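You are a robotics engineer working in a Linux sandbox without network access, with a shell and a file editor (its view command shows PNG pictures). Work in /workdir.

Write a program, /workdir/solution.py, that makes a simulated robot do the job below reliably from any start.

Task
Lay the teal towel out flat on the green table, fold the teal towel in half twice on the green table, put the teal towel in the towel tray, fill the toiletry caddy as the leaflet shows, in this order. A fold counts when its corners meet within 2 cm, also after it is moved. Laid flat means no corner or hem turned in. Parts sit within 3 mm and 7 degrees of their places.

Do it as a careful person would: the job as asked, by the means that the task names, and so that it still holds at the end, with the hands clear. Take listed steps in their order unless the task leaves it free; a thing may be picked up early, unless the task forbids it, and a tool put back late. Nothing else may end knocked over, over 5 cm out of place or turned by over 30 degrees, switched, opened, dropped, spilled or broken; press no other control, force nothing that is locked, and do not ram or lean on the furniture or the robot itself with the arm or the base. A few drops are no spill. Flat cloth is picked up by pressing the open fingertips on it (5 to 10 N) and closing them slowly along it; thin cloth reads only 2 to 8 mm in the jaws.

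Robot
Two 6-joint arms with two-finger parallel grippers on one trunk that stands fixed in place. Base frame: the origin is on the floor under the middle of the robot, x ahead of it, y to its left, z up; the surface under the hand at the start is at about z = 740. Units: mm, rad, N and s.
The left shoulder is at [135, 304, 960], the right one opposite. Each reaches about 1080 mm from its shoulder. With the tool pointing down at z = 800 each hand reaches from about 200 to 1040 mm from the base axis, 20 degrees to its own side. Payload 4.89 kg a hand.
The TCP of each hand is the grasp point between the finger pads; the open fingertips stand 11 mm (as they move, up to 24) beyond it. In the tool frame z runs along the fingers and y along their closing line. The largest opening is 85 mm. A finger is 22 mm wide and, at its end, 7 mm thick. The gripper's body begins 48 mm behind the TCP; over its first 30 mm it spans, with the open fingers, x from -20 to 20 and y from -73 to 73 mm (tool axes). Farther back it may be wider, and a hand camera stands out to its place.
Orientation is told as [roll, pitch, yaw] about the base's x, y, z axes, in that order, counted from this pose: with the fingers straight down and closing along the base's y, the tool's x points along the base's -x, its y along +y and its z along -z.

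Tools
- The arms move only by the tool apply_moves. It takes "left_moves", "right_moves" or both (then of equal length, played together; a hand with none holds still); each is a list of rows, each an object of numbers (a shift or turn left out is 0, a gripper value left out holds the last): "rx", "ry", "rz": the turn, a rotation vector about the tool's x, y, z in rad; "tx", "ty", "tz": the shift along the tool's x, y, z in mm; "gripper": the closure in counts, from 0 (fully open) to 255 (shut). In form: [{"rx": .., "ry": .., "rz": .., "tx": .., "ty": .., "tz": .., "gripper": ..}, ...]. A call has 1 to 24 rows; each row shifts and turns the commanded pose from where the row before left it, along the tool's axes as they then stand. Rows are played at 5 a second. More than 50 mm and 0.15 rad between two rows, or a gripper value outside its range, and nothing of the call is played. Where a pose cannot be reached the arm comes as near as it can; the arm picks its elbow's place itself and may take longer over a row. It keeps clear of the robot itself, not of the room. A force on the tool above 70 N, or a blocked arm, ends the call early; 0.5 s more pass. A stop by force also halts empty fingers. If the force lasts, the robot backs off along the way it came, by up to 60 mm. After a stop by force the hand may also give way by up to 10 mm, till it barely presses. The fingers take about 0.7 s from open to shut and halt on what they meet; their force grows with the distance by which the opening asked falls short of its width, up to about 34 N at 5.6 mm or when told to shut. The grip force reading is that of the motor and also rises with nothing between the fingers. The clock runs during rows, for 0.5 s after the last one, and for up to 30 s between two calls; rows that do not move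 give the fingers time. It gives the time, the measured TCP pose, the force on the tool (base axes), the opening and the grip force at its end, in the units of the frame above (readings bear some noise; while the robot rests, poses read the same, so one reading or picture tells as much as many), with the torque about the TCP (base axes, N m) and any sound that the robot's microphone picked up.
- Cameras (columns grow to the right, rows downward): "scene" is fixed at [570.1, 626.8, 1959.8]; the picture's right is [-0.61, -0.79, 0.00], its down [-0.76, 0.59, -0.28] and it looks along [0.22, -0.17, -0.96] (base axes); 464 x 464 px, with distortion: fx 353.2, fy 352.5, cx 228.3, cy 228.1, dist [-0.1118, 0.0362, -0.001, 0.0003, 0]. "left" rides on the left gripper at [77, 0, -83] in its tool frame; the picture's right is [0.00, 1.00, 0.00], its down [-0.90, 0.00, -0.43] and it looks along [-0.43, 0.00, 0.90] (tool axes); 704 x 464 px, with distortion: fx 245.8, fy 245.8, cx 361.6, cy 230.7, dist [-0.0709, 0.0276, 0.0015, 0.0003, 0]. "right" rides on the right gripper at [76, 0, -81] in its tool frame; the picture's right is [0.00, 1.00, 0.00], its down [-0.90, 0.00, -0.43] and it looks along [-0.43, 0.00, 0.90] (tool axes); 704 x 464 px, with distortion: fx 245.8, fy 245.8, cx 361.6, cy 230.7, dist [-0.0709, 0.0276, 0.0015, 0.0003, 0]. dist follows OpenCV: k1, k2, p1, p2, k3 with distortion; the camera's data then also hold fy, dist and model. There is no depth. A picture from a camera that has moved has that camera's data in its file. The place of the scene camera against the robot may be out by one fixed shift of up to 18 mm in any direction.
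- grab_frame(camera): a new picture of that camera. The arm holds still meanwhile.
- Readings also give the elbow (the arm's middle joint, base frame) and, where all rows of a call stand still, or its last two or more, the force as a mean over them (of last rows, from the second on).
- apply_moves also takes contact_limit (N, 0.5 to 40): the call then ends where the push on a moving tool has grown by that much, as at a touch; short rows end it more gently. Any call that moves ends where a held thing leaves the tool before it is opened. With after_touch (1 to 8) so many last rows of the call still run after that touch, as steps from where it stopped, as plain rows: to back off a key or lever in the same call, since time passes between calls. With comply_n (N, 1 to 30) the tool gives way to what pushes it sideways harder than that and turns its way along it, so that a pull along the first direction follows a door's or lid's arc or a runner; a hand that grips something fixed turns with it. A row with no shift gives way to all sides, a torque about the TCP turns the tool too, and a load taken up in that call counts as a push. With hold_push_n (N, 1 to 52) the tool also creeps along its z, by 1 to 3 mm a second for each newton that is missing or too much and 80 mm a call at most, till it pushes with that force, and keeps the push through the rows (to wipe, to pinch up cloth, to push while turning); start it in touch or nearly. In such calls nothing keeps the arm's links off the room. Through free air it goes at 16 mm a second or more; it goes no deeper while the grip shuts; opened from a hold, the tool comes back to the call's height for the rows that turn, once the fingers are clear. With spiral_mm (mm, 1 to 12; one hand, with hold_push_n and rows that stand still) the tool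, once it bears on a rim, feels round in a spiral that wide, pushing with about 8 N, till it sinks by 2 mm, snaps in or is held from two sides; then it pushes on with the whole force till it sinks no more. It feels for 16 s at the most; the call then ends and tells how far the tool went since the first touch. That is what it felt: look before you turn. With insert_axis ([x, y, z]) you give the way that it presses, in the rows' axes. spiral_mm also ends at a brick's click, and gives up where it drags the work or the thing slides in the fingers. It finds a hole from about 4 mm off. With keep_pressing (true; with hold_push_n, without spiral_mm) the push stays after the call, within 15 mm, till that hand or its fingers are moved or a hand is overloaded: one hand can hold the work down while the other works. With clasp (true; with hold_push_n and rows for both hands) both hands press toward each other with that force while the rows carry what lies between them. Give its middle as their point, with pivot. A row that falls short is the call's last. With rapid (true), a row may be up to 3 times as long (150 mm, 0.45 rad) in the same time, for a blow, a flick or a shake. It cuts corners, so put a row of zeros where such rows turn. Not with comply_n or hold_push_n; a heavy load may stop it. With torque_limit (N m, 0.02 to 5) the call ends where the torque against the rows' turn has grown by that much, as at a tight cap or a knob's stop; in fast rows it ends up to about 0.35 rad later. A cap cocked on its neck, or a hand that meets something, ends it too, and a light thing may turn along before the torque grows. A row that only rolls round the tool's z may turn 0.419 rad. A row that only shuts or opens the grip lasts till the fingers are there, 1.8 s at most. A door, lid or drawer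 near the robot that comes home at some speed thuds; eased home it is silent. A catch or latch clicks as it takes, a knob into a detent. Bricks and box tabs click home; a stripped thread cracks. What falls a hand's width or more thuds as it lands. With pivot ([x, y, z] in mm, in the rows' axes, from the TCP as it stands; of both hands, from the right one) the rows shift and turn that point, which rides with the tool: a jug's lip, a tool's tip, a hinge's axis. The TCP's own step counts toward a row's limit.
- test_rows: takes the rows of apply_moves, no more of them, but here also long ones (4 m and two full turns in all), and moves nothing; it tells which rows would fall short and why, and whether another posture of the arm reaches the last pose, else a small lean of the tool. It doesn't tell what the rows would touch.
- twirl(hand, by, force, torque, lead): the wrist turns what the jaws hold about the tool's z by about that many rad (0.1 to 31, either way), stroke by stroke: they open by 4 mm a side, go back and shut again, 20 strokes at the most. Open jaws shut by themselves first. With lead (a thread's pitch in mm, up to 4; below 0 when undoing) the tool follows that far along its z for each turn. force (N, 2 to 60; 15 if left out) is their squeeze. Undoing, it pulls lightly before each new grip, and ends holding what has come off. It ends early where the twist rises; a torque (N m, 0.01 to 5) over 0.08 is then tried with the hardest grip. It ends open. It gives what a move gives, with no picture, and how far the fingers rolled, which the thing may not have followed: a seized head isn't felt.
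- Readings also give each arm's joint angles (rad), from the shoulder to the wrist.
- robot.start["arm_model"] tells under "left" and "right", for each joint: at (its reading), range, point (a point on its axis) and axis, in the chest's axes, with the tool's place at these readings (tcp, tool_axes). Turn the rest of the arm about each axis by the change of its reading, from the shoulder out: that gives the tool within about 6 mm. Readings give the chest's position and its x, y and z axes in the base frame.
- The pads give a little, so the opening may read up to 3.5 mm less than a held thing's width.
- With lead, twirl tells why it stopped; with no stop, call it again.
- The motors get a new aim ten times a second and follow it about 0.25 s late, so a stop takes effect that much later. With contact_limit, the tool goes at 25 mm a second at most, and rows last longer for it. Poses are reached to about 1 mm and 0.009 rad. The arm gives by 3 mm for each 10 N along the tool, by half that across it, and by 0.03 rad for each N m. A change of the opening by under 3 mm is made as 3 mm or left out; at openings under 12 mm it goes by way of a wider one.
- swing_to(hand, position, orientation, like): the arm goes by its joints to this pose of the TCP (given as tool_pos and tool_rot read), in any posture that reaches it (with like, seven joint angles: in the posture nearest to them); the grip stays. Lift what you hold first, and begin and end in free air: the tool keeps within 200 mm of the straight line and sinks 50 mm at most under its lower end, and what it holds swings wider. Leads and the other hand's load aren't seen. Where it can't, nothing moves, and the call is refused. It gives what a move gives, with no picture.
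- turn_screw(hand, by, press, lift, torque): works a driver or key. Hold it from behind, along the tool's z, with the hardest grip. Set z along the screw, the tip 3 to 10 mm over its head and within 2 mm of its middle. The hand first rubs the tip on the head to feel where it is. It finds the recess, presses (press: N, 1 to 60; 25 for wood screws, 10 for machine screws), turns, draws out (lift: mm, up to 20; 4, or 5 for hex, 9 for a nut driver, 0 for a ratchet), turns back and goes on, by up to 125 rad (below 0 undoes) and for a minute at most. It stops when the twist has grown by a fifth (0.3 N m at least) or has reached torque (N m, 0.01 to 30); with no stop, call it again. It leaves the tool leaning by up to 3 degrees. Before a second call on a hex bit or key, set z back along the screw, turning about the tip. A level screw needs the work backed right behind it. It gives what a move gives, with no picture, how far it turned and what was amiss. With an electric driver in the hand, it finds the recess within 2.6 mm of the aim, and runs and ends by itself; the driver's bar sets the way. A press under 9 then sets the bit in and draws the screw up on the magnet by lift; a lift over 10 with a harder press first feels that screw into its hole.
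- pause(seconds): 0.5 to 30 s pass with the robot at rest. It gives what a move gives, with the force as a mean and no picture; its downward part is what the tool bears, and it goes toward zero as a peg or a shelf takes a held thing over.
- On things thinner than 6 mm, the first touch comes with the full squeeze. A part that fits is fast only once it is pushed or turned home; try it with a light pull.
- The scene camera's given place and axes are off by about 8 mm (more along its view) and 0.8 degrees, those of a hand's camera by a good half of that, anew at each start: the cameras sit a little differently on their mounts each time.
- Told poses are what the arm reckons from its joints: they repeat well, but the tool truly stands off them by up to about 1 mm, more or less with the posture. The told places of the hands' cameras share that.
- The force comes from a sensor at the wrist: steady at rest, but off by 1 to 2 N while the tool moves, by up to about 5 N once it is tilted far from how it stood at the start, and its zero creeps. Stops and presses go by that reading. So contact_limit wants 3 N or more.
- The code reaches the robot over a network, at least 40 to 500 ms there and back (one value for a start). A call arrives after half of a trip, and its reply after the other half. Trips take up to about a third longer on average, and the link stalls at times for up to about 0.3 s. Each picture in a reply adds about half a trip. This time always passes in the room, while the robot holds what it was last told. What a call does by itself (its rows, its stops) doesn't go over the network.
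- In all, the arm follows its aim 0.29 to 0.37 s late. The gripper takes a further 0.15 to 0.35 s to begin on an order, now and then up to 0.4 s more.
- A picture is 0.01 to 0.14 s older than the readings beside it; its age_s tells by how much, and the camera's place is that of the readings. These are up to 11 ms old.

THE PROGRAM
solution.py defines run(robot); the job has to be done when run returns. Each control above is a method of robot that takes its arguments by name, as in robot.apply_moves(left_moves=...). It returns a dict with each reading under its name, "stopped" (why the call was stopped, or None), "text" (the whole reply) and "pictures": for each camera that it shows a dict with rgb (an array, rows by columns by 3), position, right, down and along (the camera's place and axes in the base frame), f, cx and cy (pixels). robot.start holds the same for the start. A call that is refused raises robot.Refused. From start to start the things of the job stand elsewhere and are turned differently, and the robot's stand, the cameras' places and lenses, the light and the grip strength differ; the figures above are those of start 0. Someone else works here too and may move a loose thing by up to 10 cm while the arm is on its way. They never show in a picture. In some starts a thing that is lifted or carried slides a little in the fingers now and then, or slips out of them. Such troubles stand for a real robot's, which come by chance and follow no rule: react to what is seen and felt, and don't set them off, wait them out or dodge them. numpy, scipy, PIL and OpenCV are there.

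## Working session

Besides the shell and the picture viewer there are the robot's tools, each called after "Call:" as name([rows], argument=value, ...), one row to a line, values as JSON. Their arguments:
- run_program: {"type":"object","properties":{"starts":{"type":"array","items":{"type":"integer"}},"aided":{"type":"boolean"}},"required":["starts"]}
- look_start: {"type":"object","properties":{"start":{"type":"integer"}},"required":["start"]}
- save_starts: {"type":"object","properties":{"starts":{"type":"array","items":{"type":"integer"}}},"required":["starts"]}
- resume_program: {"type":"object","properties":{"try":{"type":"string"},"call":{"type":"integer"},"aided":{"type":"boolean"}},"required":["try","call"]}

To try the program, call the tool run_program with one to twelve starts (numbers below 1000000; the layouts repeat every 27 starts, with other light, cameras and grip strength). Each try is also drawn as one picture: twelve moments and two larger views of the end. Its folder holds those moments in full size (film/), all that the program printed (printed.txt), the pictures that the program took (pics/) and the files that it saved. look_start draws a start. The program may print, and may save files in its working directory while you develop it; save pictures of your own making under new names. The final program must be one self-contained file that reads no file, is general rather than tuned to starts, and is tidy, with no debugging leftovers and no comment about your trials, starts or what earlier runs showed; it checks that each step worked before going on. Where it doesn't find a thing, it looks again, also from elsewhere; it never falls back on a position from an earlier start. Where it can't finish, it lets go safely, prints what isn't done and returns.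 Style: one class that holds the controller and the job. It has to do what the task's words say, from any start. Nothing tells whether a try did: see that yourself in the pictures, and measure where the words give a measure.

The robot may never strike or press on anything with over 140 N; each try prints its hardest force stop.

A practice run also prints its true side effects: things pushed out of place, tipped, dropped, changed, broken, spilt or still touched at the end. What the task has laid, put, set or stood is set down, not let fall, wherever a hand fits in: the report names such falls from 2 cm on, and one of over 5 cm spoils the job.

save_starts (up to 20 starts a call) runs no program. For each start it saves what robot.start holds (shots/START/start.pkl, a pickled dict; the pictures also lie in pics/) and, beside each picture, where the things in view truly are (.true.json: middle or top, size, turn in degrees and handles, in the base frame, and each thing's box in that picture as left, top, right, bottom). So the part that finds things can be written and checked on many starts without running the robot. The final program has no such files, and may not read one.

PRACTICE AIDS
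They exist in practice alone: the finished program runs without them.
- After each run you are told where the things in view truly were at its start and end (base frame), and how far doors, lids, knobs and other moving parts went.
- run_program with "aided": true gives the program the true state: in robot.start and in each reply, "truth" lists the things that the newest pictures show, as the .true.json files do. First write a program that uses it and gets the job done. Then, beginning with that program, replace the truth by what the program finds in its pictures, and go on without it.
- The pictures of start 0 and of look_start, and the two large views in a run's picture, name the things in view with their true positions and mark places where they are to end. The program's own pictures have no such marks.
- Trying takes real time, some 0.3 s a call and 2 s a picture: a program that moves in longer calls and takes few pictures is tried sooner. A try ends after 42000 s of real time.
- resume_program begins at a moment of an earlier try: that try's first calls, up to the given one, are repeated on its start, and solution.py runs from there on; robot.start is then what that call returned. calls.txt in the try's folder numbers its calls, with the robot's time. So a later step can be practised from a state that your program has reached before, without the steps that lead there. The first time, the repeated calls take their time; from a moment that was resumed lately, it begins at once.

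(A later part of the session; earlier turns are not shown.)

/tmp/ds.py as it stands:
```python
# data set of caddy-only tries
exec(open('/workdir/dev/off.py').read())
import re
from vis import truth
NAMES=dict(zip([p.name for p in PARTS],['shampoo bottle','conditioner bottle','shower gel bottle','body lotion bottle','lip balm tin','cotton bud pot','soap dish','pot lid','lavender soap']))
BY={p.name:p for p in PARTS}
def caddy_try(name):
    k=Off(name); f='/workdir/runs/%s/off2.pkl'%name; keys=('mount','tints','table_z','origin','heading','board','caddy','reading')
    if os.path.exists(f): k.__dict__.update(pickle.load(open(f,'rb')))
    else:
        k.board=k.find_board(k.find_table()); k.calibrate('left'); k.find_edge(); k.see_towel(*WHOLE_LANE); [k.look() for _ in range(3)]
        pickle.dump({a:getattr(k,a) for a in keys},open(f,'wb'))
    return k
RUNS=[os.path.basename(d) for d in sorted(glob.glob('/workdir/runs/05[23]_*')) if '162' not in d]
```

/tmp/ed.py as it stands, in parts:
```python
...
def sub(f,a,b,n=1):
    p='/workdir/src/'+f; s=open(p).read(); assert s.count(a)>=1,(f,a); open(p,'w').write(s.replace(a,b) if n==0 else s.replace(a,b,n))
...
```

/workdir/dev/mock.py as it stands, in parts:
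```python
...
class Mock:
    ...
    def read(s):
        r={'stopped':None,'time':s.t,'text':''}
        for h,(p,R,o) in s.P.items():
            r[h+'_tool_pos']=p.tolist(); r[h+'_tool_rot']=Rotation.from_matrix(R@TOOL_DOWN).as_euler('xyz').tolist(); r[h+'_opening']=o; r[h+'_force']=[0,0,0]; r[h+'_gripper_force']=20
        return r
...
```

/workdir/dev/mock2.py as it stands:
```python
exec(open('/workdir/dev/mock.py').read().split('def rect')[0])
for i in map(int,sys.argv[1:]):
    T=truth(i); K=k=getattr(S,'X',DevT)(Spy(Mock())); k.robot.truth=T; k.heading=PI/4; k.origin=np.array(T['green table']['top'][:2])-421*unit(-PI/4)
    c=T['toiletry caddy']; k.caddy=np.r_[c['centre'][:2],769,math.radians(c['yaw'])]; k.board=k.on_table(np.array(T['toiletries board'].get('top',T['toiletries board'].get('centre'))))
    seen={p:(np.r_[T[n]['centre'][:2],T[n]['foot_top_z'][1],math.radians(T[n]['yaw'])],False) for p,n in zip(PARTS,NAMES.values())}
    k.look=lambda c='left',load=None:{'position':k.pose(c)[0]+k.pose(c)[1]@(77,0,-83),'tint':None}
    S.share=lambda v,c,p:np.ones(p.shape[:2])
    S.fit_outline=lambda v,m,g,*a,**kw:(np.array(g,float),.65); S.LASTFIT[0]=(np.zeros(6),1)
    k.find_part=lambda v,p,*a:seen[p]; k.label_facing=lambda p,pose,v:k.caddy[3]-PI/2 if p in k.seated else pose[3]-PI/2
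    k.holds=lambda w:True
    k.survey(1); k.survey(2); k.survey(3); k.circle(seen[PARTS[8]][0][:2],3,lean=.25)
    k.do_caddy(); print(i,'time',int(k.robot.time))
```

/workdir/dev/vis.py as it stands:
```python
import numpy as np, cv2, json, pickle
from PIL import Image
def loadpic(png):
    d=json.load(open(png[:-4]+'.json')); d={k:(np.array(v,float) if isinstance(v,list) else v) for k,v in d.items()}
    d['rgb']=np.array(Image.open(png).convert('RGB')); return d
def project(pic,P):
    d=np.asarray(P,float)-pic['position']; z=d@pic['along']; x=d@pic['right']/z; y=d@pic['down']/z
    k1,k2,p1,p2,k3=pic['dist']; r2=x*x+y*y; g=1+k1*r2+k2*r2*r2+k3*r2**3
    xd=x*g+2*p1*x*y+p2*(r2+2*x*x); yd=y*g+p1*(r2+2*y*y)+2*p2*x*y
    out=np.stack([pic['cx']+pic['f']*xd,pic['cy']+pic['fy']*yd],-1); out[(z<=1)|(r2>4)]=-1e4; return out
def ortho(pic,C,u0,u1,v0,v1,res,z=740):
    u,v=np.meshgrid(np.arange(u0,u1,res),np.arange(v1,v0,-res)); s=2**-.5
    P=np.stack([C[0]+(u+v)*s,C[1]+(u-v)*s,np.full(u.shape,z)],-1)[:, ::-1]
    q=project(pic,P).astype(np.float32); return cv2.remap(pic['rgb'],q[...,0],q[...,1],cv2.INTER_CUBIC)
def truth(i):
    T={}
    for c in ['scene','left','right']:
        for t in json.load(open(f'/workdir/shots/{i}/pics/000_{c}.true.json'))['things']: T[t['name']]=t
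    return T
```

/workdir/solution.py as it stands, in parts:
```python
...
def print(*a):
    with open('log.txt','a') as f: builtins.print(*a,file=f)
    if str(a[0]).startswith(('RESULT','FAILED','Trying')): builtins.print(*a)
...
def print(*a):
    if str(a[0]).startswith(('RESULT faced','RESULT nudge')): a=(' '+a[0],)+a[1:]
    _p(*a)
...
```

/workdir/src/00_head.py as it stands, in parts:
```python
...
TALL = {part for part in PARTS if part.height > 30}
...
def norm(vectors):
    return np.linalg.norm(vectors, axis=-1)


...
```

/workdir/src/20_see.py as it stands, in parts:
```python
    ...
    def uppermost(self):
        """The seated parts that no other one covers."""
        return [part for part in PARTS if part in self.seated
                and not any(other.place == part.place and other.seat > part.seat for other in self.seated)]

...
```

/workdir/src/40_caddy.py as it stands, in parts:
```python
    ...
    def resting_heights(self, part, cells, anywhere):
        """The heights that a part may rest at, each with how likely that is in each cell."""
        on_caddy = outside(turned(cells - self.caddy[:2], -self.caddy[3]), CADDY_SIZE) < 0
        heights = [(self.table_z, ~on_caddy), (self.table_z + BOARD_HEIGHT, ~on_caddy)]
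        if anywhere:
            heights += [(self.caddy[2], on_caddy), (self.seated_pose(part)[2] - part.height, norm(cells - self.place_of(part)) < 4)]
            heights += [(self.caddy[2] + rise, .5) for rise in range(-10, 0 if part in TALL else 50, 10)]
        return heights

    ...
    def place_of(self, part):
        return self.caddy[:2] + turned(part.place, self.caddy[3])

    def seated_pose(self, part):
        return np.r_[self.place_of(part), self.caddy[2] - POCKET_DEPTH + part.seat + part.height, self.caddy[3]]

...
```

```bash
cd /workdir; sed -n '311,$p' src/30_towel.py; sed -n 338,378p src/00_head.py
```

```text
            end = right.point + inset * unit(bearing(edge)), left.point
            if (shape.area > .6 * TOWEL_WIDTH * TOWEL_LENGTH and -25 < norm(edge) - TOWEL_WIDTH < 15 and edge[0] > .85 * norm(edge)
                    and max(left.flaw, right.flaw) < 14 and (left.inward + right.inward)[1] > 1 and min(left.point[1], right.point[1]) > 1
                    and not self.strain('right', right.point, 1050) and not self.strain('left', left.point, 960)
                    and all(self.fits(pose, 0) for pose in self.end_grips(*end).values())):
                ends.append((left.flaw + right.flaw + inset, len(ends), end))
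        return min(ends)[2] if ends else None

    def spread(self, width=None):
        """Draw the towel that both hands hold by a short edge out over the table, and let go."""
        spot = self.flat_spot()
        if not width:
            spot[0] -= self.strain('right', placed(spot, (40, 386)), 1045)
        held = self.drape(spot, width)
        self.carry(held(340, 55), held(386, 12), step=25, rest=2)
        self.let_go(HANDS, 35)

    def first_grip(self, shape, skip):
        """A pose for pinching up a crumpled towel: inside a sharp corner if there is room, else well inside its rim."""
        rim = (shape.line + .45 * (shape.line.mean(0) - shape.line))[::20]
        points = [corner.point + 44 * corner.inward for corner in sorted(shape.corners, key=lambda corner: corner.flaw) if corner.flaw < 12]
        points += sorted(rim, key=lambda point: -norm(point - rim.mean(0)))
        points = [point for point in points if point[1] > 30 and cv2.pointPolygonTest(np.float32(shape.line), point.tolist(), True) > 16]
        poses = []
        for point in points:
            rolls = [0] + [PI / 2, -PI / 2, PI] * (not self.strain('left', point, 915))
            options = (outward('left', self.world(point), 0, roll) for roll in rolls if not self.strain('left', point, 1050))
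            poses += itertools.islice(filter(self.fits, options), 1)
        if poses:
            return poses[skip % len(poses)]
        return outward('left', self.world(min(points or rim, key=lambda point: norm(point - (0, 200)))))

    def find_tail(self, centre):
        """The lowest tip of the towel that hangs near a point in the air, from two level pictures; None if it is not seen."""
        ahead = raised(unit(azimuth('right', centre)), 0)
        aside = np.cross(UP, ahead)
        curtain = centre + grid(0, 200, 1.5) @ np.array([aside, UP])
        rays = []
        for side in (-80, 80):
            self.move({'right': outward('right', centre - 230 * ahead + side * aside - 60 * UP, 1.75, .35)}, opening=85, rest=5)
            view = self.look('right')
            rays.append([(view['position'], tip) for tip in lowest_tips(sample(view, view['tint'], curtain)[..., 0] < -.11, curtain)])
        crossings = [crossing(*pair) for pair in itertools.product(*rays)]
        return min(crossings, key=lambda found: found[0][2] + 5 * found[1] + .3 * norm((found[0] - centre)[:2]), default=[None])[0]

    def take_tail(self, hang):
        """Hang the towel from the left hand over a point and clamp its lowest tip, a corner, with the right.

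        The fingers miss a tip that faces them broadside, so the towel is turned between tries.
        """
        height = 400
        for attempt in range(4):
            self.carry({'left': outward('left', self.world(hang, 850), 0, attempt % 2 * PI / 2)}, step=30, rest=4)
            tail = self.find_tail(self.world(hang, height))
            if tail is None or tail[2] < self.table_z + 330:
                height = 900 - height
                continue
            position, axes = outward('right', tail + (2 + 4 * attempt) * UP, 1.85, .35)
            wanted = position + 22 * axes[:, 2]
            position = within_reach('right', wanted, axes)[0]
            self.shift(['left'], position - wanted, step=6, rest=3)
            self.move({'right': (position - 100 * axes[:, 2], axes)}, {'right': (position, axes)}, step=25)
            self.set_fingers(['right'], 0)
            if self.has_cloth('right'):
                return
            self.move({'right': (position - 140 * axes[:, 2] + 20 * UP, axes)}, opening=85, rest=0)
        raise RuntimeError("the towel's lowest corner was not caught")

    def open_out(self, shape, attempt):
        """Get hold of a diagonal and draw the two corners that hang below it onto the table; go on with one of them."""
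        self.pinch({'left': self.first_grip(shape, attempt)}, 45, heap=55, forces=(2, 4, 8)[min(attempt, 2):])
        end = np.array([self.flat_spot()[0] + 35, 360, -.35])
        hang = np.array([end[0] + 100, 200])
        hang[0] -= self.strain('right', hang, 1030)
        start = self.tip('left')[:2]
        self.carry(*({'left': outward('left', self.world(*station))}
                     for station in ((start, 130), ((start + hang) / 2, 480), (hang, 700))), step=35, rest=0)
        self.take_tail(hang)

        def held(back, height, width):
            return {'right': outward('right', self.world(placed(end, (0, -back)), height), .2),
                    'left': outward('left', self.world(placed(end, (width, -back)), height))}

        self.carry(held(250, 420, self.span() - 30), held(250, 380, self.span() - 30), step=25, rest=4)
        width = self.tauten('left', held(250, 380, 500)) - 12
        self.carry(*(held(back, height, width) for back, height in ((250, 370), (250, 290), (200, 230), (70, 115), (0, 55))), step=25)
        self.let_go(['left'])
        if width > 420:
            self.take_flap()
        else:
            self.let_go(['right'])

    def take_flap(self):
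        """With the left hand, take the corner that shares a short edge with the right hand's; then spread the towel."""
        right = self.tip('right')[:2]
        shape = trace(share(self.overview(right + (95, -255), 300, 40), ['teal'], self.world(MAP, 3)) > .55)
        corners = [corner for corner in (shape.corners if shape else [])
                   if corner.flaw < 14 and 140 < norm(corner.point - right) < 295 and (right - corner.point)[1] > 100]
        if not corners:
            return self.let_go(['right'])
        corner = min(corners, key=lambda corner: corner.point[0] + 5 * corner.flaw)
        turn = bearing(corner.inward) - PI / 4
        left = corner.point + turned((10, INSET), turn)
        grip = self.square(right, left, 0, PI / 2 - turn)['left']
        if not self.fits(grip, 3):
            raise RuntimeError('there is no room for taking the corner')
        self.pinch({'left': grip})
        width = min(self.span(), 225)

        def held(offset, height, back):
            return {'right': outward('right', self.world(right + offset, height), .3),
                    'left': self.square(right, right + offset + width * unit(-back), height, back)['left']}

        self.carry({'left': self.square(right, left, 70, PI / 2 - turn)['left'], 'right': self.pose('right')},
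                   held((20, -10), 200, .42 * PI), held((25, -70), 380, .2 * PI), held((20, -220), 460, 0), step=30, rest=0)
        self.spread()

    # ------------------------------------------------------------ folding

    def lower_edge(self, expected, within, layers):
        """The corner toward u of the edge that lies on the table, and that edge's turn, as a spot."""
        corner, shape = self.corner_near([self.look()], expected[:2], within, layers)
        offsets = turned(shape.line - corner.point, -expected[2])
        edge = shape.line[(offsets[:, 0] < -10) & (offsets[:, 0] > -200) & (np.abs(offsets[:, 1]) < 20)]
        if len(edge) < 10:
            raise RuntimeError("the towel's lower edge does not lie straight")
        return np.r_[corner.point, wrap(bearing(cv2.fitLine(np.float32(edge), cv2.DIST_WELSCH, 1, .01, .01).ravel()), PI)]

    def allowances(self, edge, spot):
        """How far the right and the left hand aim off in the first fold, for cloth that hangs askew, twisted or long.

        The upper layer is also set a little toward u: it has the longer way round the second fold.
        """
        right, left = (turned(self.tip(hand)[:2] - edge[:2], -edge[2]) for hand in ('right', 'left'))
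        twist = np.clip(60 * (edge[2] - spot[2]), -3, 6)
        x = .15 * (right[0] + left[0] + TOWEL_WIDTH) + twist - 9
        y = 1.2 if self.strain('right', spot[:2], 960) else -2
        return np.array([(x - 4, y - .23 * (right[1] - 199)), (x, y - .23 * (left[1] - 209) - twist)])

    def fold_across(self, end):
        """First fold: take the near corners, draw the towel over the table's edge and bring them back onto its far end."""
        spot = self.fold_spot()
        width = self.take_end(*end)
        held = self.drape(spot, width)
        for more in (0, 35):
            self.carry(held(285 + more, 200), held(250 + more, 175), held(215 + more, 165), step=25, rest=2)
            edge = self.lower_edge(np.r_[placed(spot, (TOWEL_WIDTH, 0)), spot[2]], 60, 1)
            if edge[1] > 5:
                break
        grips = self.allowances(edge, spot) - [(width, 0), (0, 0)]
        self.carry(*(self.square(*placed(edge, grips + (0, y)), height, -edge[2])
                     for y, height in ((211, 159), (137, 149), (80, 106), (45, 64), (26, 24))), step=20, rest=2)
        self.let_go(HANDS)
        return placed(edge, (-TOWEL_WIDTH / 2, TOWEL_LENGTH / 4))

    def slide(self, point, offset, opening=70):
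        """Press lightly on something low at a point of the table, and slide it by an offset."""
        tip = self.world(point)
        yaw = self.heading + PI / 2 + PI * (not self.can_turn_to(tip[:2], self.heading + PI / 2))
        self.go(*aim('left', tip + 110 * UP, yaw, 0), opening=opening, rest=0)
        self.go(*aim('left', tip + 38 * UP, yaw, 0), step=25)
        self.go(*aim('left', tip - 12 * UP, yaw, 0), step=4, contact_limit=3.5, rest=0)
        self.shift(['left'], self.world(offset) - self.world((0, 0)), step=12, hold_push_n=3, rest=2)
        self.shift(['left'], 90 * UP, step=25, rest=0)

    def sideways(self, point, height, degrees, lean, opening=0):
        """The left hand pointing along a direction of the table, one finger under the other, the lower one's tip at a point."""
        toward = self.heading - math.radians(degrees)
        axes = attitude(toward + PI / 2, lean * unit(toward))
        return {'left': (self.world(point, height) - axes @ (0, -math.copysign(opening / 2, axes[2, 1]), fingertip(opening)), axes)}

    def clamp(self, point, degrees, lean, run):
        """Clamp cloth that overhangs the table. The lower finger comes from below and stays still, so as not to rub it."""
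        start = point - run * unit(math.radians(degrees))
        under = [self.sideways(point - (0, short), height, degrees, lean, 85) for short, height in ((8, -32), (0, -16), (0, -3))]
        if not (self.move(self.sideways(start, 110, degrees, .9, 85), self.sideways(start, -32, degrees, 1.2, 85), opening=85)
                and self.move(*under, step=5, contact_limit=15)):
            self.shift(['left'], self.world((0, -30)) - self.world((0, 0)), step=10)
            raise RuntimeError('an arm was held up')
        for opening in (68, 48, 28, 0):
            self.move(self.sideways(point, 0, degrees, lean, max(opening, 8)), opening=opening)

    def take_side(self, shape):
        """Take the side edge of the once folded towel.

        A pinch would shift the loose corners against each other, so they are slid over the table's edge and clamped.
        """
        near, far, other, _ = (corner.point for corner in self.rectangle(shape))
        hem = shape.line[np.abs(shape.line[:, 0] - near[0] - 25) < 20, 1].min()
        offsets = np.array([(u, -OVERHANG - hem) for u in range(-30, 60, 2)])
        offset = offsets[(self.ease_of_side_grip(far + offsets + (12, -33)) - np.abs(offsets[:, 0]) / 5).argmax()]
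        self.slide((near + other) / 2 + (0, 65), offset)
        corner, shape = self.corner_near(self.overview(far + offset + (50, -110), 270, 30), far + offset, 30, 2)
        side = shape.line[(np.abs(shape.line[:, 0] - corner.point[0]) < 40) & (np.abs(shape.line[:, 1] - 20) < 15)].mean(0)
        spot = np.r_[corner.point, bearing(corner.point - side) - PI / 2]
        back = (spot[1] + 4) / math.cos(spot[2]) + 22 * math.tan(spot[2])
        if not 12 < far[1] - hem - back < 34:
            raise RuntimeError('the towel did not slide as far as it should')
        grip = placed(spot, (22, -back))
        degrees = next(degrees for degrees in range(85, 180)
                       if self.strain('left', grip - 266 * unit(math.radians(degrees)), NEAREST_WRIST))
        self.clamp(grip, degrees, 1.33, 34)
        pose = outward('right', self.world(placed(spot, (12, -33)), 6), .22, PI / 2 - .1)
        self.pinch({'right': pose}, 40, creep=5 * (norm(pose[1][:2, 2]) > .25))
        if self.opening('left') < 4 or self.opening('right') < 5:
            raise RuntimeError('the fingers caught only one layer')

    def fold_along(self, shape):
        """Second fold: take the side edge, turn the towel in the air, draw it over the table's edge and fold it."""
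        u = self.lane_edge(215) + 36
        u -= self.strain('right', (u + 30, 90), 1060)
        self.take_side(shape)
        right = self.tip('right')[:2]
        width = self.span() - 3

        def held(at, height, back=0.0, degrees=140, lean=.7, nearer=0, lower=0):
            left = at + turned((math.sqrt(width ** 2 - nearer ** 2 - lower ** 2), -nearer), -back)
            return {'right': self.square(at, left, height, back, .3)['right'], **self.sideways(left, height - lower, degrees, lean)}

        clear = right[0] + 75 - self.strain('right', right + (75, 0), 1045)
        self.carry(held(right + (30, 0), 70, PI / 2, 88, 1.15), step=20, rest=0)
        self.carry(held((clear, right[1]), 200, .45 * PI, 97, 1.0), held((clear, right[1] - 40), 305, .3 * PI, 120, .9),
                   held((u, -45), 310, 0, 150, .9, lower=20), step=30, rest=4)
        self.carry(*(held((u, v), height, nearer=nearer, lower=20 - nearer)
                     for v, height, nearer in ((-45, 230, 0), (45, 215, 2), (115, 195, 5), (255, 120, 14), (200, 112, 12))),
                   held((u, 158), 110, 0, 148, .75, 10, 6), step=22, rest=2)
        spot = np.array([u + width + 20, 48, 0])
        for within, arc in ((60, [(110, 104, 148, .75, 8), (70, 79, 155, .8, 9), (46, 53, 162, .85, 10)]), (28, [(29.5, 32, 165, .85, 12)])):
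            spot += (self.lower_edge(spot, within, 2) - spot) * (1, 1, .5)
            self.carry(*(held(placed(spot, (-20.5 - width, y)), height, -spot[2], degrees, lean, nearer)
                         for y, height, degrees, lean, nearer in arc), step=20, rest=2)
        self.set_fingers(['left'], 30)
        self.shift(['left'], -60 * self.pose('left')[1][:, 2] - 12 * UP, step=15, rest=0)
        self.let_go(HANDS)
        return placed(spot, (-TOWEL_LENGTH / 4, TOWEL_WIDTH / 4))

    # ------------------------------------------------------------ into the tray

    def find_tray(self):
        """The tray's middle and its turn, counted so that its short side runs about along u; None if it is not seen."""
        colours = set(PALETTE) - {'table', 'grey'}
        for centre in ((300, 210), (380, 210), (300, 120), (300, 320)):
            views = self.overview(np.array(centre), 380)
            low, high = (share(views, colours, self.world(MAP, height)) > .5 for height in (0, TRAY_HEIGHT))
            patch = largest(ndimage.binary_opening(low & high & (MAP[..., 0] > 0) & (np.abs(MAP[..., 1] - 250) < 246), iterations=3))
            if patch.any():
                middle, sides, degrees = cv2.minAreaRect(MAP[patch].astype(np.float32))
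                if norm(np.sort(sides) - TRAY_INSIDE - 12) < 20:
                    return np.r_[middle, wrap(math.radians(degrees + 90 * (sides[0] > sides[1])), PI)]
        return None

    def take_stack(self, shape, degrees):
        """Slide the folded towel's loose corners over the table's edge, clamp them from a direction and lift the towel."""
        corner = self.rectangle(shape)[2].point
        self.slide(corner + (-95, 65), (0, -39 - corner[1]))
        corner = self.corner_near(self.overview(corner * (1, 0) + (-40, 0), 240, 30), (corner[0], -36), 50, 2)[0].point
        if not -50 < corner[1] < -27:
            raise RuntimeError('the towel did not slide as far as it should')
        grip = np.array([corner[0] - 32, -2.5 + 11 * math.cos(math.radians(degrees))])
        self.clamp(grip, degrees, 1.2, 55)
        self.carry(*(self.sideways(grip + ahead * unit(2.4), height, degrees, 1.2)
                     for ahead, height in ((5, 40), (25, 90), (65, 165), (80, 245))), step=20)

    def put_in_tray(self, shape):
        """Lay the folded towel into the tray, on a curve that draws first its long and then its short edge straight."""
        tray = self.find_tray()
        if tray is None:
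            raise RuntimeError('the towel tray was not found')

        def held(x, y, height, lean=1.2, back=0, opening=0):
            point = placed(tray, (x - 88, y - 122) + (54 - back) * unit(math.radians(slant)))
            return self.sideways(point, height, math.degrees(tray[2]) + slant, lean, opening)

        for slant in range(58, 34, -2):
            if (posture('left', *held(47, 149, 200)['left'])[0] < MAX_STRETCH
                    or tray[2] + math.radians(slant) < self.heading - azimuth('left', self.world(tray[:2])) + .15):
                break
        self.take_stack(shape, 90 + slant)
        self.carry(held(3, 64, 235), held(3, 64, 228), step=30, rest=6)
        self.carry(*(held(*station) for station in (
            (24, 106, 228), (45, 149, 224), (47, 149, 195), (57, 124, 160), (67, 95, 130), (71, 63, 103),
            (58, 34, 78), (31, 12, 58, 1.1), (0, 0, 44, 1.05))), step=49, rest=2)
        for release in ((40, 1.05, 0, 40), (26, .85, 8, 45), (16, .6, 18, 50), (18, .4, 40, 60), (26, .3, 52, 60), (110, .3, 58, 60)):
            self.move(held(0, 0, *release), opening=release[3], step=14)
        return tray[:2]
    rays = points - view['position']
    shown = (rays * (centre @ ahead / (rays @ ahead))[:, None] - centre) @ plane[::-1].T
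    return ndimage.map_coordinates(teal * np.tanh(np.maximum(aside - up / 2, 0) / .04), (shown.T + 70) * 2, order=1), shown


def crossing(one, other):
    """Where two rays, each given by its start and a point near its target, pass each other, and by how much they miss."""
    (a, along_a), (b, along_b) = ((start, through - start) for start, through in (one, other))
    spans = np.linalg.lstsq(np.c_[along_a, -along_b], b - a, rcond=None)[0].clip(.7, 1.3)
    a, b = a + spans[0] * along_a, b + spans[1] * along_b
    return (a + b) / 2, norm(a - b)


def straight_line(points):
    """A point on the line through some points, its direction from the first to the last, and their scatter."""
    centre = points.mean(0)
    _, spread, axes = np.linalg.svd(points - centre, full_matrices=False)
    return centre, axes[0] * np.sign(axes[0] @ (points[-1] - points[0])), spread[1] / math.sqrt(len(points))


def trace(mask):
    """The outline, the convex corners and the area of the largest patch in a mask over MAP."""
    mask = largest(ndimage.binary_opening(mask))
    if mask.sum() < 1500:
        return None
    columns, rows = max(cv2.findContours(mask.astype(np.uint8), cv2.RETR_EXTERNAL, cv2.CHAIN_APPROX_NONE)[0], key=len)[:, 0].T
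    line = ndimage.gaussian_filter1d(MAP[rows, columns], 1, axis=0, mode='wrap')
    run = np.cumsum(norm(line - np.roll(line, 1, 0)))
    line = np.stack([np.interp(np.arange(0, run[-1], 2), run, axis, period=run[-1]) for axis in line.T], -1)
    before, after = line - np.roll(line, 9, 0), np.roll(line, -9, 0) - line
    bend = np.arctan2((turned(before, -PI / 2) * after).sum(1), (before * after).sum(1))
    corners = []
    for index in np.flatnonzero((bend > .8) & (bend == ndimage.maximum_filter1d(bend, 19, mode='wrap'))):
        (a, along_a, rough_a), (b, along_b, rough_b) = (
            straight_line(line[(index + side * np.arange(4, 24)) % len(line)]) for side in (-1, 1))
        point = a + along_a * np.linalg.lstsq(np.c_[along_a, -along_b], b - a, rcond=None)[0][0]
        blunt = norm(line - point).min()
        flaw = 12 * abs(along_a @ along_b) + 3 * (rough_a + rough_b) + blunt
        corners.append(Corner(point if blunt < 10 else line[index], unit(bearing(along_a + along_b)), flaw))
    return Shape(line, corners, cv2.contourArea(line.astype(np.float32)))
```

```bash
cd /workdir; cat src/35_job.py; cat dev/build.sh; ls dev runs | head -80; cat /tmp/d2.py
```

```text
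    # ------------------------------------------------------------ the towel's part of the job

    def lies_in_tray(self, shape):
        tray = self.find_tray()
        return tray is not None and outside(turned(shape.line - tray[:2], -tray[2]), TRAY_INSIDE).max() < 6

    def do_towel(self, rounds=100):
        """Look at the towel and take the step that its state calls for, till it lies folded in the tray.

        A poor fold is made anew; each time, the next one is judged a little less strictly.
        """
        folds = lays = mishaps = refolds = 0
        for _ in range(rounds):
            slack = 6 + min(refolds, 7)
            shape = self.see_towel(*self.towel_view)
            self.towel_view = WHOLE_LANE
            stowed = folds == 2 and shape.line[:, 0].max() > 200
            if folds and not self.is_folded(shape, folds, slack + 10 * stowed):
                shape = self.see_towel(shape.line.mean(0), 330, 2 * folds + stowed)
                if not self.is_folded(shape, folds, slack + 10 * stowed):
                    print(f'Folding again: the outline after fold {folds} is not neat.')
                    folds, refolds = 0, refolds + 1
                    continue
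            gap = self.corner_gap(shape) if folds == 2 and not stowed else 0
            if gap > 16 + slack / 4:
                print(f'Folding again: the corners lie {gap:.0f} mm apart.' if gap < math.inf else 'Folding again: a corner is hidden.')
                folds, refolds = 0, refolds + 1
            if stowed and self.lies_in_tray(shape):
                return
            end = self.free_end(shape)
            if stowed or mishaps > 2:
                folds, end = 0, None
            try:
                if folds == 2:
                    self.towel_view = self.put_in_tray(shape), 300, 5
                elif folds == 1:
                    self.towel_view, folds = (self.fold_along(shape), 260, 4), 2
                elif end and self.is_flat(shape):
                    self.towel_view, folds, lays = (self.fold_across(end), 330, 2), 1, 0
                elif end and lays < 3:
                    lays += 1
                    self.spread(self.take_end(*end))
                else:
                    lays = 0
                    self.open_out(shape, mishaps)
                mishaps = 0
            except RuntimeError as mishap:
                print(f'Trying again: {mishap}.')
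                mishaps += 1
                self.put_down()
        raise RuntimeError('the towel does not lie folded in its tray')
#!/bin/bash
cd /workdir; cat src/[0-8]*.py dev/tail1.py dev/tail2.py dev/$1.py > solution.py; python3 -m py_compile solution.py; python3 -m pyflakes solution.py 2>/dev/null
dev:
bal.py
base.py
build.sh
cal021.pkl
drapep.py
e1.py
e10.py
e11.py
e12.py
e13.py
e14.py
e15.py
e16.py
e17.py
e18.py
e19.py
e2.py
e3.py
e4.py
e5.py
e6.py
e7.py
e8.py
e9.py
f1.py
f1b.py
f2.py
f3.py
fold1stat.py
foldstat.py
lab1.py
lab2.py
labels.py
lane.py
last.sh
lay.py
lay2.py
layouts.py
leaf.py
leaf2.py
lg.sh
map.py
mk.py
mkx.py
mock.py
mock2.py
mont.py
off.py
oo.py
ortho.py
pinchstat.py
pk.py
pv.py
r1.py
r10.py
r2.py
r3.py
r4.py
r5.py
r6.py
r7.py
r8.py
r9.py
reachtab.py
replay.py
rx.py
sees.py
sheet.py
stack.py
t1.py
tail1.py
tail2.py
tailp.py
tails.py
tailt.py
tailv.py
tray2.py
traytab.py
v1.py
exec(open('/tmp/ds.py').read())
import time
mode=sys.argv[1]
for name in RUNS[int(sys.argv[2])::2]:
    k=caddy_try(name); L=open('/workdir/runs/%s/log.txt'%name).read().split('\n'); seen=set(); cur=None; drops=0
    for l in L:
        m=re.search(r'  caddy True \S+ \[(.*?)\]',l)
        if m: k.caddy=k.caddy+np.array(m.group(1).split(),float)/[1,1,1,57.3]
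        drops+="RESULT drop" in l
        if 'seat True' in l: k.seated.add(cur)
        m=re.match(r'#(\d+) t\d+ inspect (.*?) \[(.*?)\] (lying)?.*array\(\[(.*?)\]\), (\S+), (\d+)',l)
        if not m: continue
        part=cur=BY[m.group(2)]; first=part not in seen; seen.add(part)
        if mode=='fallen' and first or mode=='first' and not first: continue
        pose=np.array(m.group(3).split(),float); T=pose[:3]-np.array(m.group(5).split(','),float); tilt=int(m.group(7))%180; c=int(m.group(1))
        views=[k.view(c) for c in [p[0] for p in k.P if p[0]<=c+drops][-(4 if part in BOTTLES else 3):]]; t=time.time()
        r=k.find_part(views,part,pose[:2]+(4,-3),50,not first)
        if r is None: print(name,c,part.name,'NONE',tilt); continue
        if r[1] or m.group(4):
            if not (r[1] and m.group(4)) or norm(r[0][:3]-pose[:3])>2: print(name,c,part.name,'lying',r,pose)
            continue
        p,a=k.with_lean(part,r[0],views),1; z=attitude(p[3],p[4:])[:,2]; cen=p[:3]+z*part.height/2
        top=top_model(part)(p)[0][:,2].max()+3.5*(part.name=='soap')
        e=np.r_[cen[:2]-T[:2],top-T[2]]
        if norm(e[:2])>2.5 or abs(e[2])>2.5 or tilt or p[4:].any() or a<.65: print(name,c,part.name,e,'tilt %d true %d'%(norm(p[4:])*57.3,tilt),'a %.2f'%a,'t %.1f'%(time.time()-t))
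```

```bash
cd /workdir; python3 - <<'E'
exec(open('/tmp/ed.py').read())
sub('40_caddy.py',"""            heights += [(self.caddy[2] + rise, .5)""","""            heights += [(self.seated_pose(other)[2], norm(cells - self.place_of(other)) < other.top[-1] / 2)
                        for other in self.uppermost() if not {part, other} & TALL]
            heights += [(self.caddy[2] + rise, .5)""")
E
(timeout 550 python3 /tmp/d2.py fallen 0 > /tmp/o0.txt 2>&1 &) ; bash dev/build.sh r9; time timeout 500 python3 dev/mock2.py 2 2>&1 | tail -5; sleep 20; cat /tmp/o0.txt
```

```text
RESULT misplaced [] t548
RESULT off 376.3 yaw 162 tilt 0
2 time 548
real	0m2.241s
user	0m1.953s
sys	0m0.115s
```

```bash
cd /workdir; bash dev/build.sh r7; time timeout 500 python3 dev/mock.py 2 12 2>&1 | tail -15; sleep 30; cat /tmp/o0.txt; pgrep -f d2.py
```

```text
RESULT gap seen inf true 281
RESULT lifted D148 max 281 (135,59,1) (175,-113,4) (-62,37,7)
RESULT fold2T True box(145,204) t418 max 281 (135,59,1) (175,-113,4) (-62,37,7)
   time 746
   the towel was not found
12 flat [-167.   28.    0.] fold [-158.   14.    0.]
   lane -197.0 -164.0 room 9.0 50.0
RESULT flat t198
RESULT fold2T False box(294,408) t198 max 281 (136,58,1) (176,-112,4) (-62,37,7)
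RESULT fold1 False box(294,408) t198 top-bottom [[-62.0, 37.0], [40.0, -170.0]]
RESULT gap seen inf true 281
RESULT lifted D148 max 281 (136,58,1) (176,-112,4) (-62,37,7)
RESULT fold2T True box(145,204) t416 max 281 (136,58,1) (176,-112,4) (-62,37,7)
   time 744
   the towel was not found
14363
14365
real	0m7.041s
user	0m5.332s
sys	0m0.161s
```

```bash
cd /workdir; for i in $(seq 50); do pgrep -f d2.py >/dev/null || break; sleep 5; done; cat /tmp/o0.txt; cat src/*.py > solution.py; python3 -m py_compile solution.py; cp -r src src_056; python3 - <<'E'
import ast,re
s=open('/workdir/solution.py').read(); t=ast.parse(s)
names=[n.name for n in ast.walk(t) if isinstance(n,ast.FunctionDef)]+[x.id for n in t.body if isinstance(n,ast.Assign) for y in n.targets for x in ast.walk(y) if isinstance(x,ast.Name)]
print([n for n in names if len(re.findall(r'\b'+n+r'\b',s))<2])
import builtins
defined=set(dir(builtins))|{n.name for n in ast.walk(t) if isinstance(n,(ast.FunctionDef,ast.ClassDef))}|{n.id for n in ast.walk(t) if isinstance(n,ast.Name) and isinstance(n.ctx,ast.Store)}|{n.arg for n in ast.walk(t) if isinstance(n,ast.arg)}|{(a.asname or a.name) for n in ast.walk(t) if isinstance(n,(ast.Import,ast.ImportFrom)) for a in n.names}
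print({n.id for n in ast.walk(t) if isinstance(n,ast.Name)}-defined)
attrs={n.attr for n in ast.walk(t) if isinstance(n,ast.Attribute) and isinstance(n.value,ast.Name) and n.value.id=='self'}
st={n.attr for n in ast.walk(t) if isinstance(n,ast.Attribute) and isinstance(n.ctx,ast.Store)}
print(attrs-st-defined)
E
diff -r src_051/30_towel.py src/30_towel.py; diff src_051/35_job.py src/35_job.py
```

```text
053_start163 362 cotton bud pot [-2.4 -0.8 -1. ] tilt 0 true 0 a 1.00 t 0.9
053_start166 93 shampoo lying (array([634.9, 278.2, 763.6,   2.3]), True) [633.4 279.8 763.6   2.3]
053_start172 298 shampoo lying (array([961.6, -72.5, 764. ,   1.5]), True) [965.5 -73.7 755.    1.5]
053_start172 708 soap dish [ 1.6 -0.8  1.2] tilt 18 true 14 a 1.00 t 1.2
053_start172 857 soap [1.  0.2 3.8] tilt 15 true 14 a 1.00 t 1.0
053_start172 900 soap [ 1.1 -0.1  3.8] tilt 15 true 14 a 1.00 t 1.1
053_start172 944 soap [ 0.8 -0.2  6.6] tilt 22 true 14 a 1.00 t 1.0
053_start184 366 lip balm tin [ 0.6  1.4 -2.9] tilt 31 true 34 a 1.00 t 1.1
['__init__']
{'mishap', 'failure'}
set()
29c29
<         """The towel's shape; also notes what else takes up room on the table."""
---
>         """The towel's shape; also notes what else takes up room on the table. A towel that is missing may hang on a hand."""
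31c31,36
<         for offset in ((0, 0), (0, -60), (260, 0), (-160, 0)):
---
>         for attempt, offset in enumerate(((0, 0), (0, -60), (260, 0), (-160, 0)) * 2):
>             if attempt == 4:
>                 self.shift(['right'], 330 * UP, step=25)
>                 self.put_down(tangled='right')
>                 self.withdraw()
>                 centre, span, layers = WHOLE_LANE
233c238,239
<     def let_go(self, hands, opening=45):
---
>     def let_go(self, hands, opening=45, lift=90):
>         """Open the fingers a little, lift them off the cloth and open them fully, so that no fold stays caught in their joints."""
235c241,242
<         self.shift(hands, 90 * UP, step=25, rest=0)
---
>         self.shift(hands, lift * UP, step=25, rest=0)
>         self.set_fingers(hands, 85)
237,239c244,246
<     def put_down(self):
<         """Lay whatever cloth the hands hold along the free lane, and let go."""
<         hands = [hand for hand in HANDS if self.has_cloth(hand)]
---
>     def put_down(self, tangled=None):
>         """Lay whatever cloth the hands hold, or one of them is tangled in, along the free lane, and let go."""
>         hands = [hand for hand in HANDS if self.has_cloth(hand) or hand == tangled]
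244,245c251
<                 self.set_fingers([hand], 45)
<                 self.shift([hand], max(150 - self.tip(hand)[2], 0) * UP, step=25, rest=0)
---
>                 self.let_go([hand], lift=max(150 - self.tip(hand)[2], 0))
575c581
<             point = placed(tray, (x - 97, y - 128) + (54 - back) * unit(math.radians(slant)))
---
>             point = placed(tray, (x - 88, y - 122) + (54 - back) * unit(math.radians(slant)))
579c585
<             if (posture('left', *held(56, 155, 200)['left'])[0] < MAX_STRETCH
---
>             if (posture('left', *held(47, 149, 200)['left'])[0] < MAX_STRETCH
583c589
<         self.carry(held(12, 70, 235), held(12, 70, 228), step=30, rest=6)
---
>         self.carry(held(3, 64, 235), held(3, 64, 228), step=30, rest=6)
585,586c591,592
<             (33, 112, 228), (54, 155, 224), (56, 155, 195), (66, 130, 160), (76, 100, 130), (78, 66, 103),
<             (62, 35, 78), (32, 12, 58, 1.1), (0, 0, 44, 1.05))), step=49, rest=2)
---
>             (24, 106, 228), (45, 149, 224), (47, 149, 195), (57, 124, 160), (67, 95, 130), (71, 63, 103),
>             (58, 34, 78), (31, 12, 58, 1.1), (0, 0, 44, 1.05))), step=49, rest=2)
8c8
<     def do_towel(self, rounds=60):
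---
>     def do_towel(self, rounds=100):
13c13
<         folds, lays, mishaps, slack = 0, 0, 0, 6.0
---
>         folds = lays = mishaps = refolds = 0
14a15
>             slack = 6 + min(refolds, 7)
22c23
<                     folds, slack = 0, slack + 1
---
>                     folds, refolds = 0, refolds + 1
27c28
<                 folds, slack = 0, slack + 1
---
>                 folds, refolds = 0, refolds + 1
```

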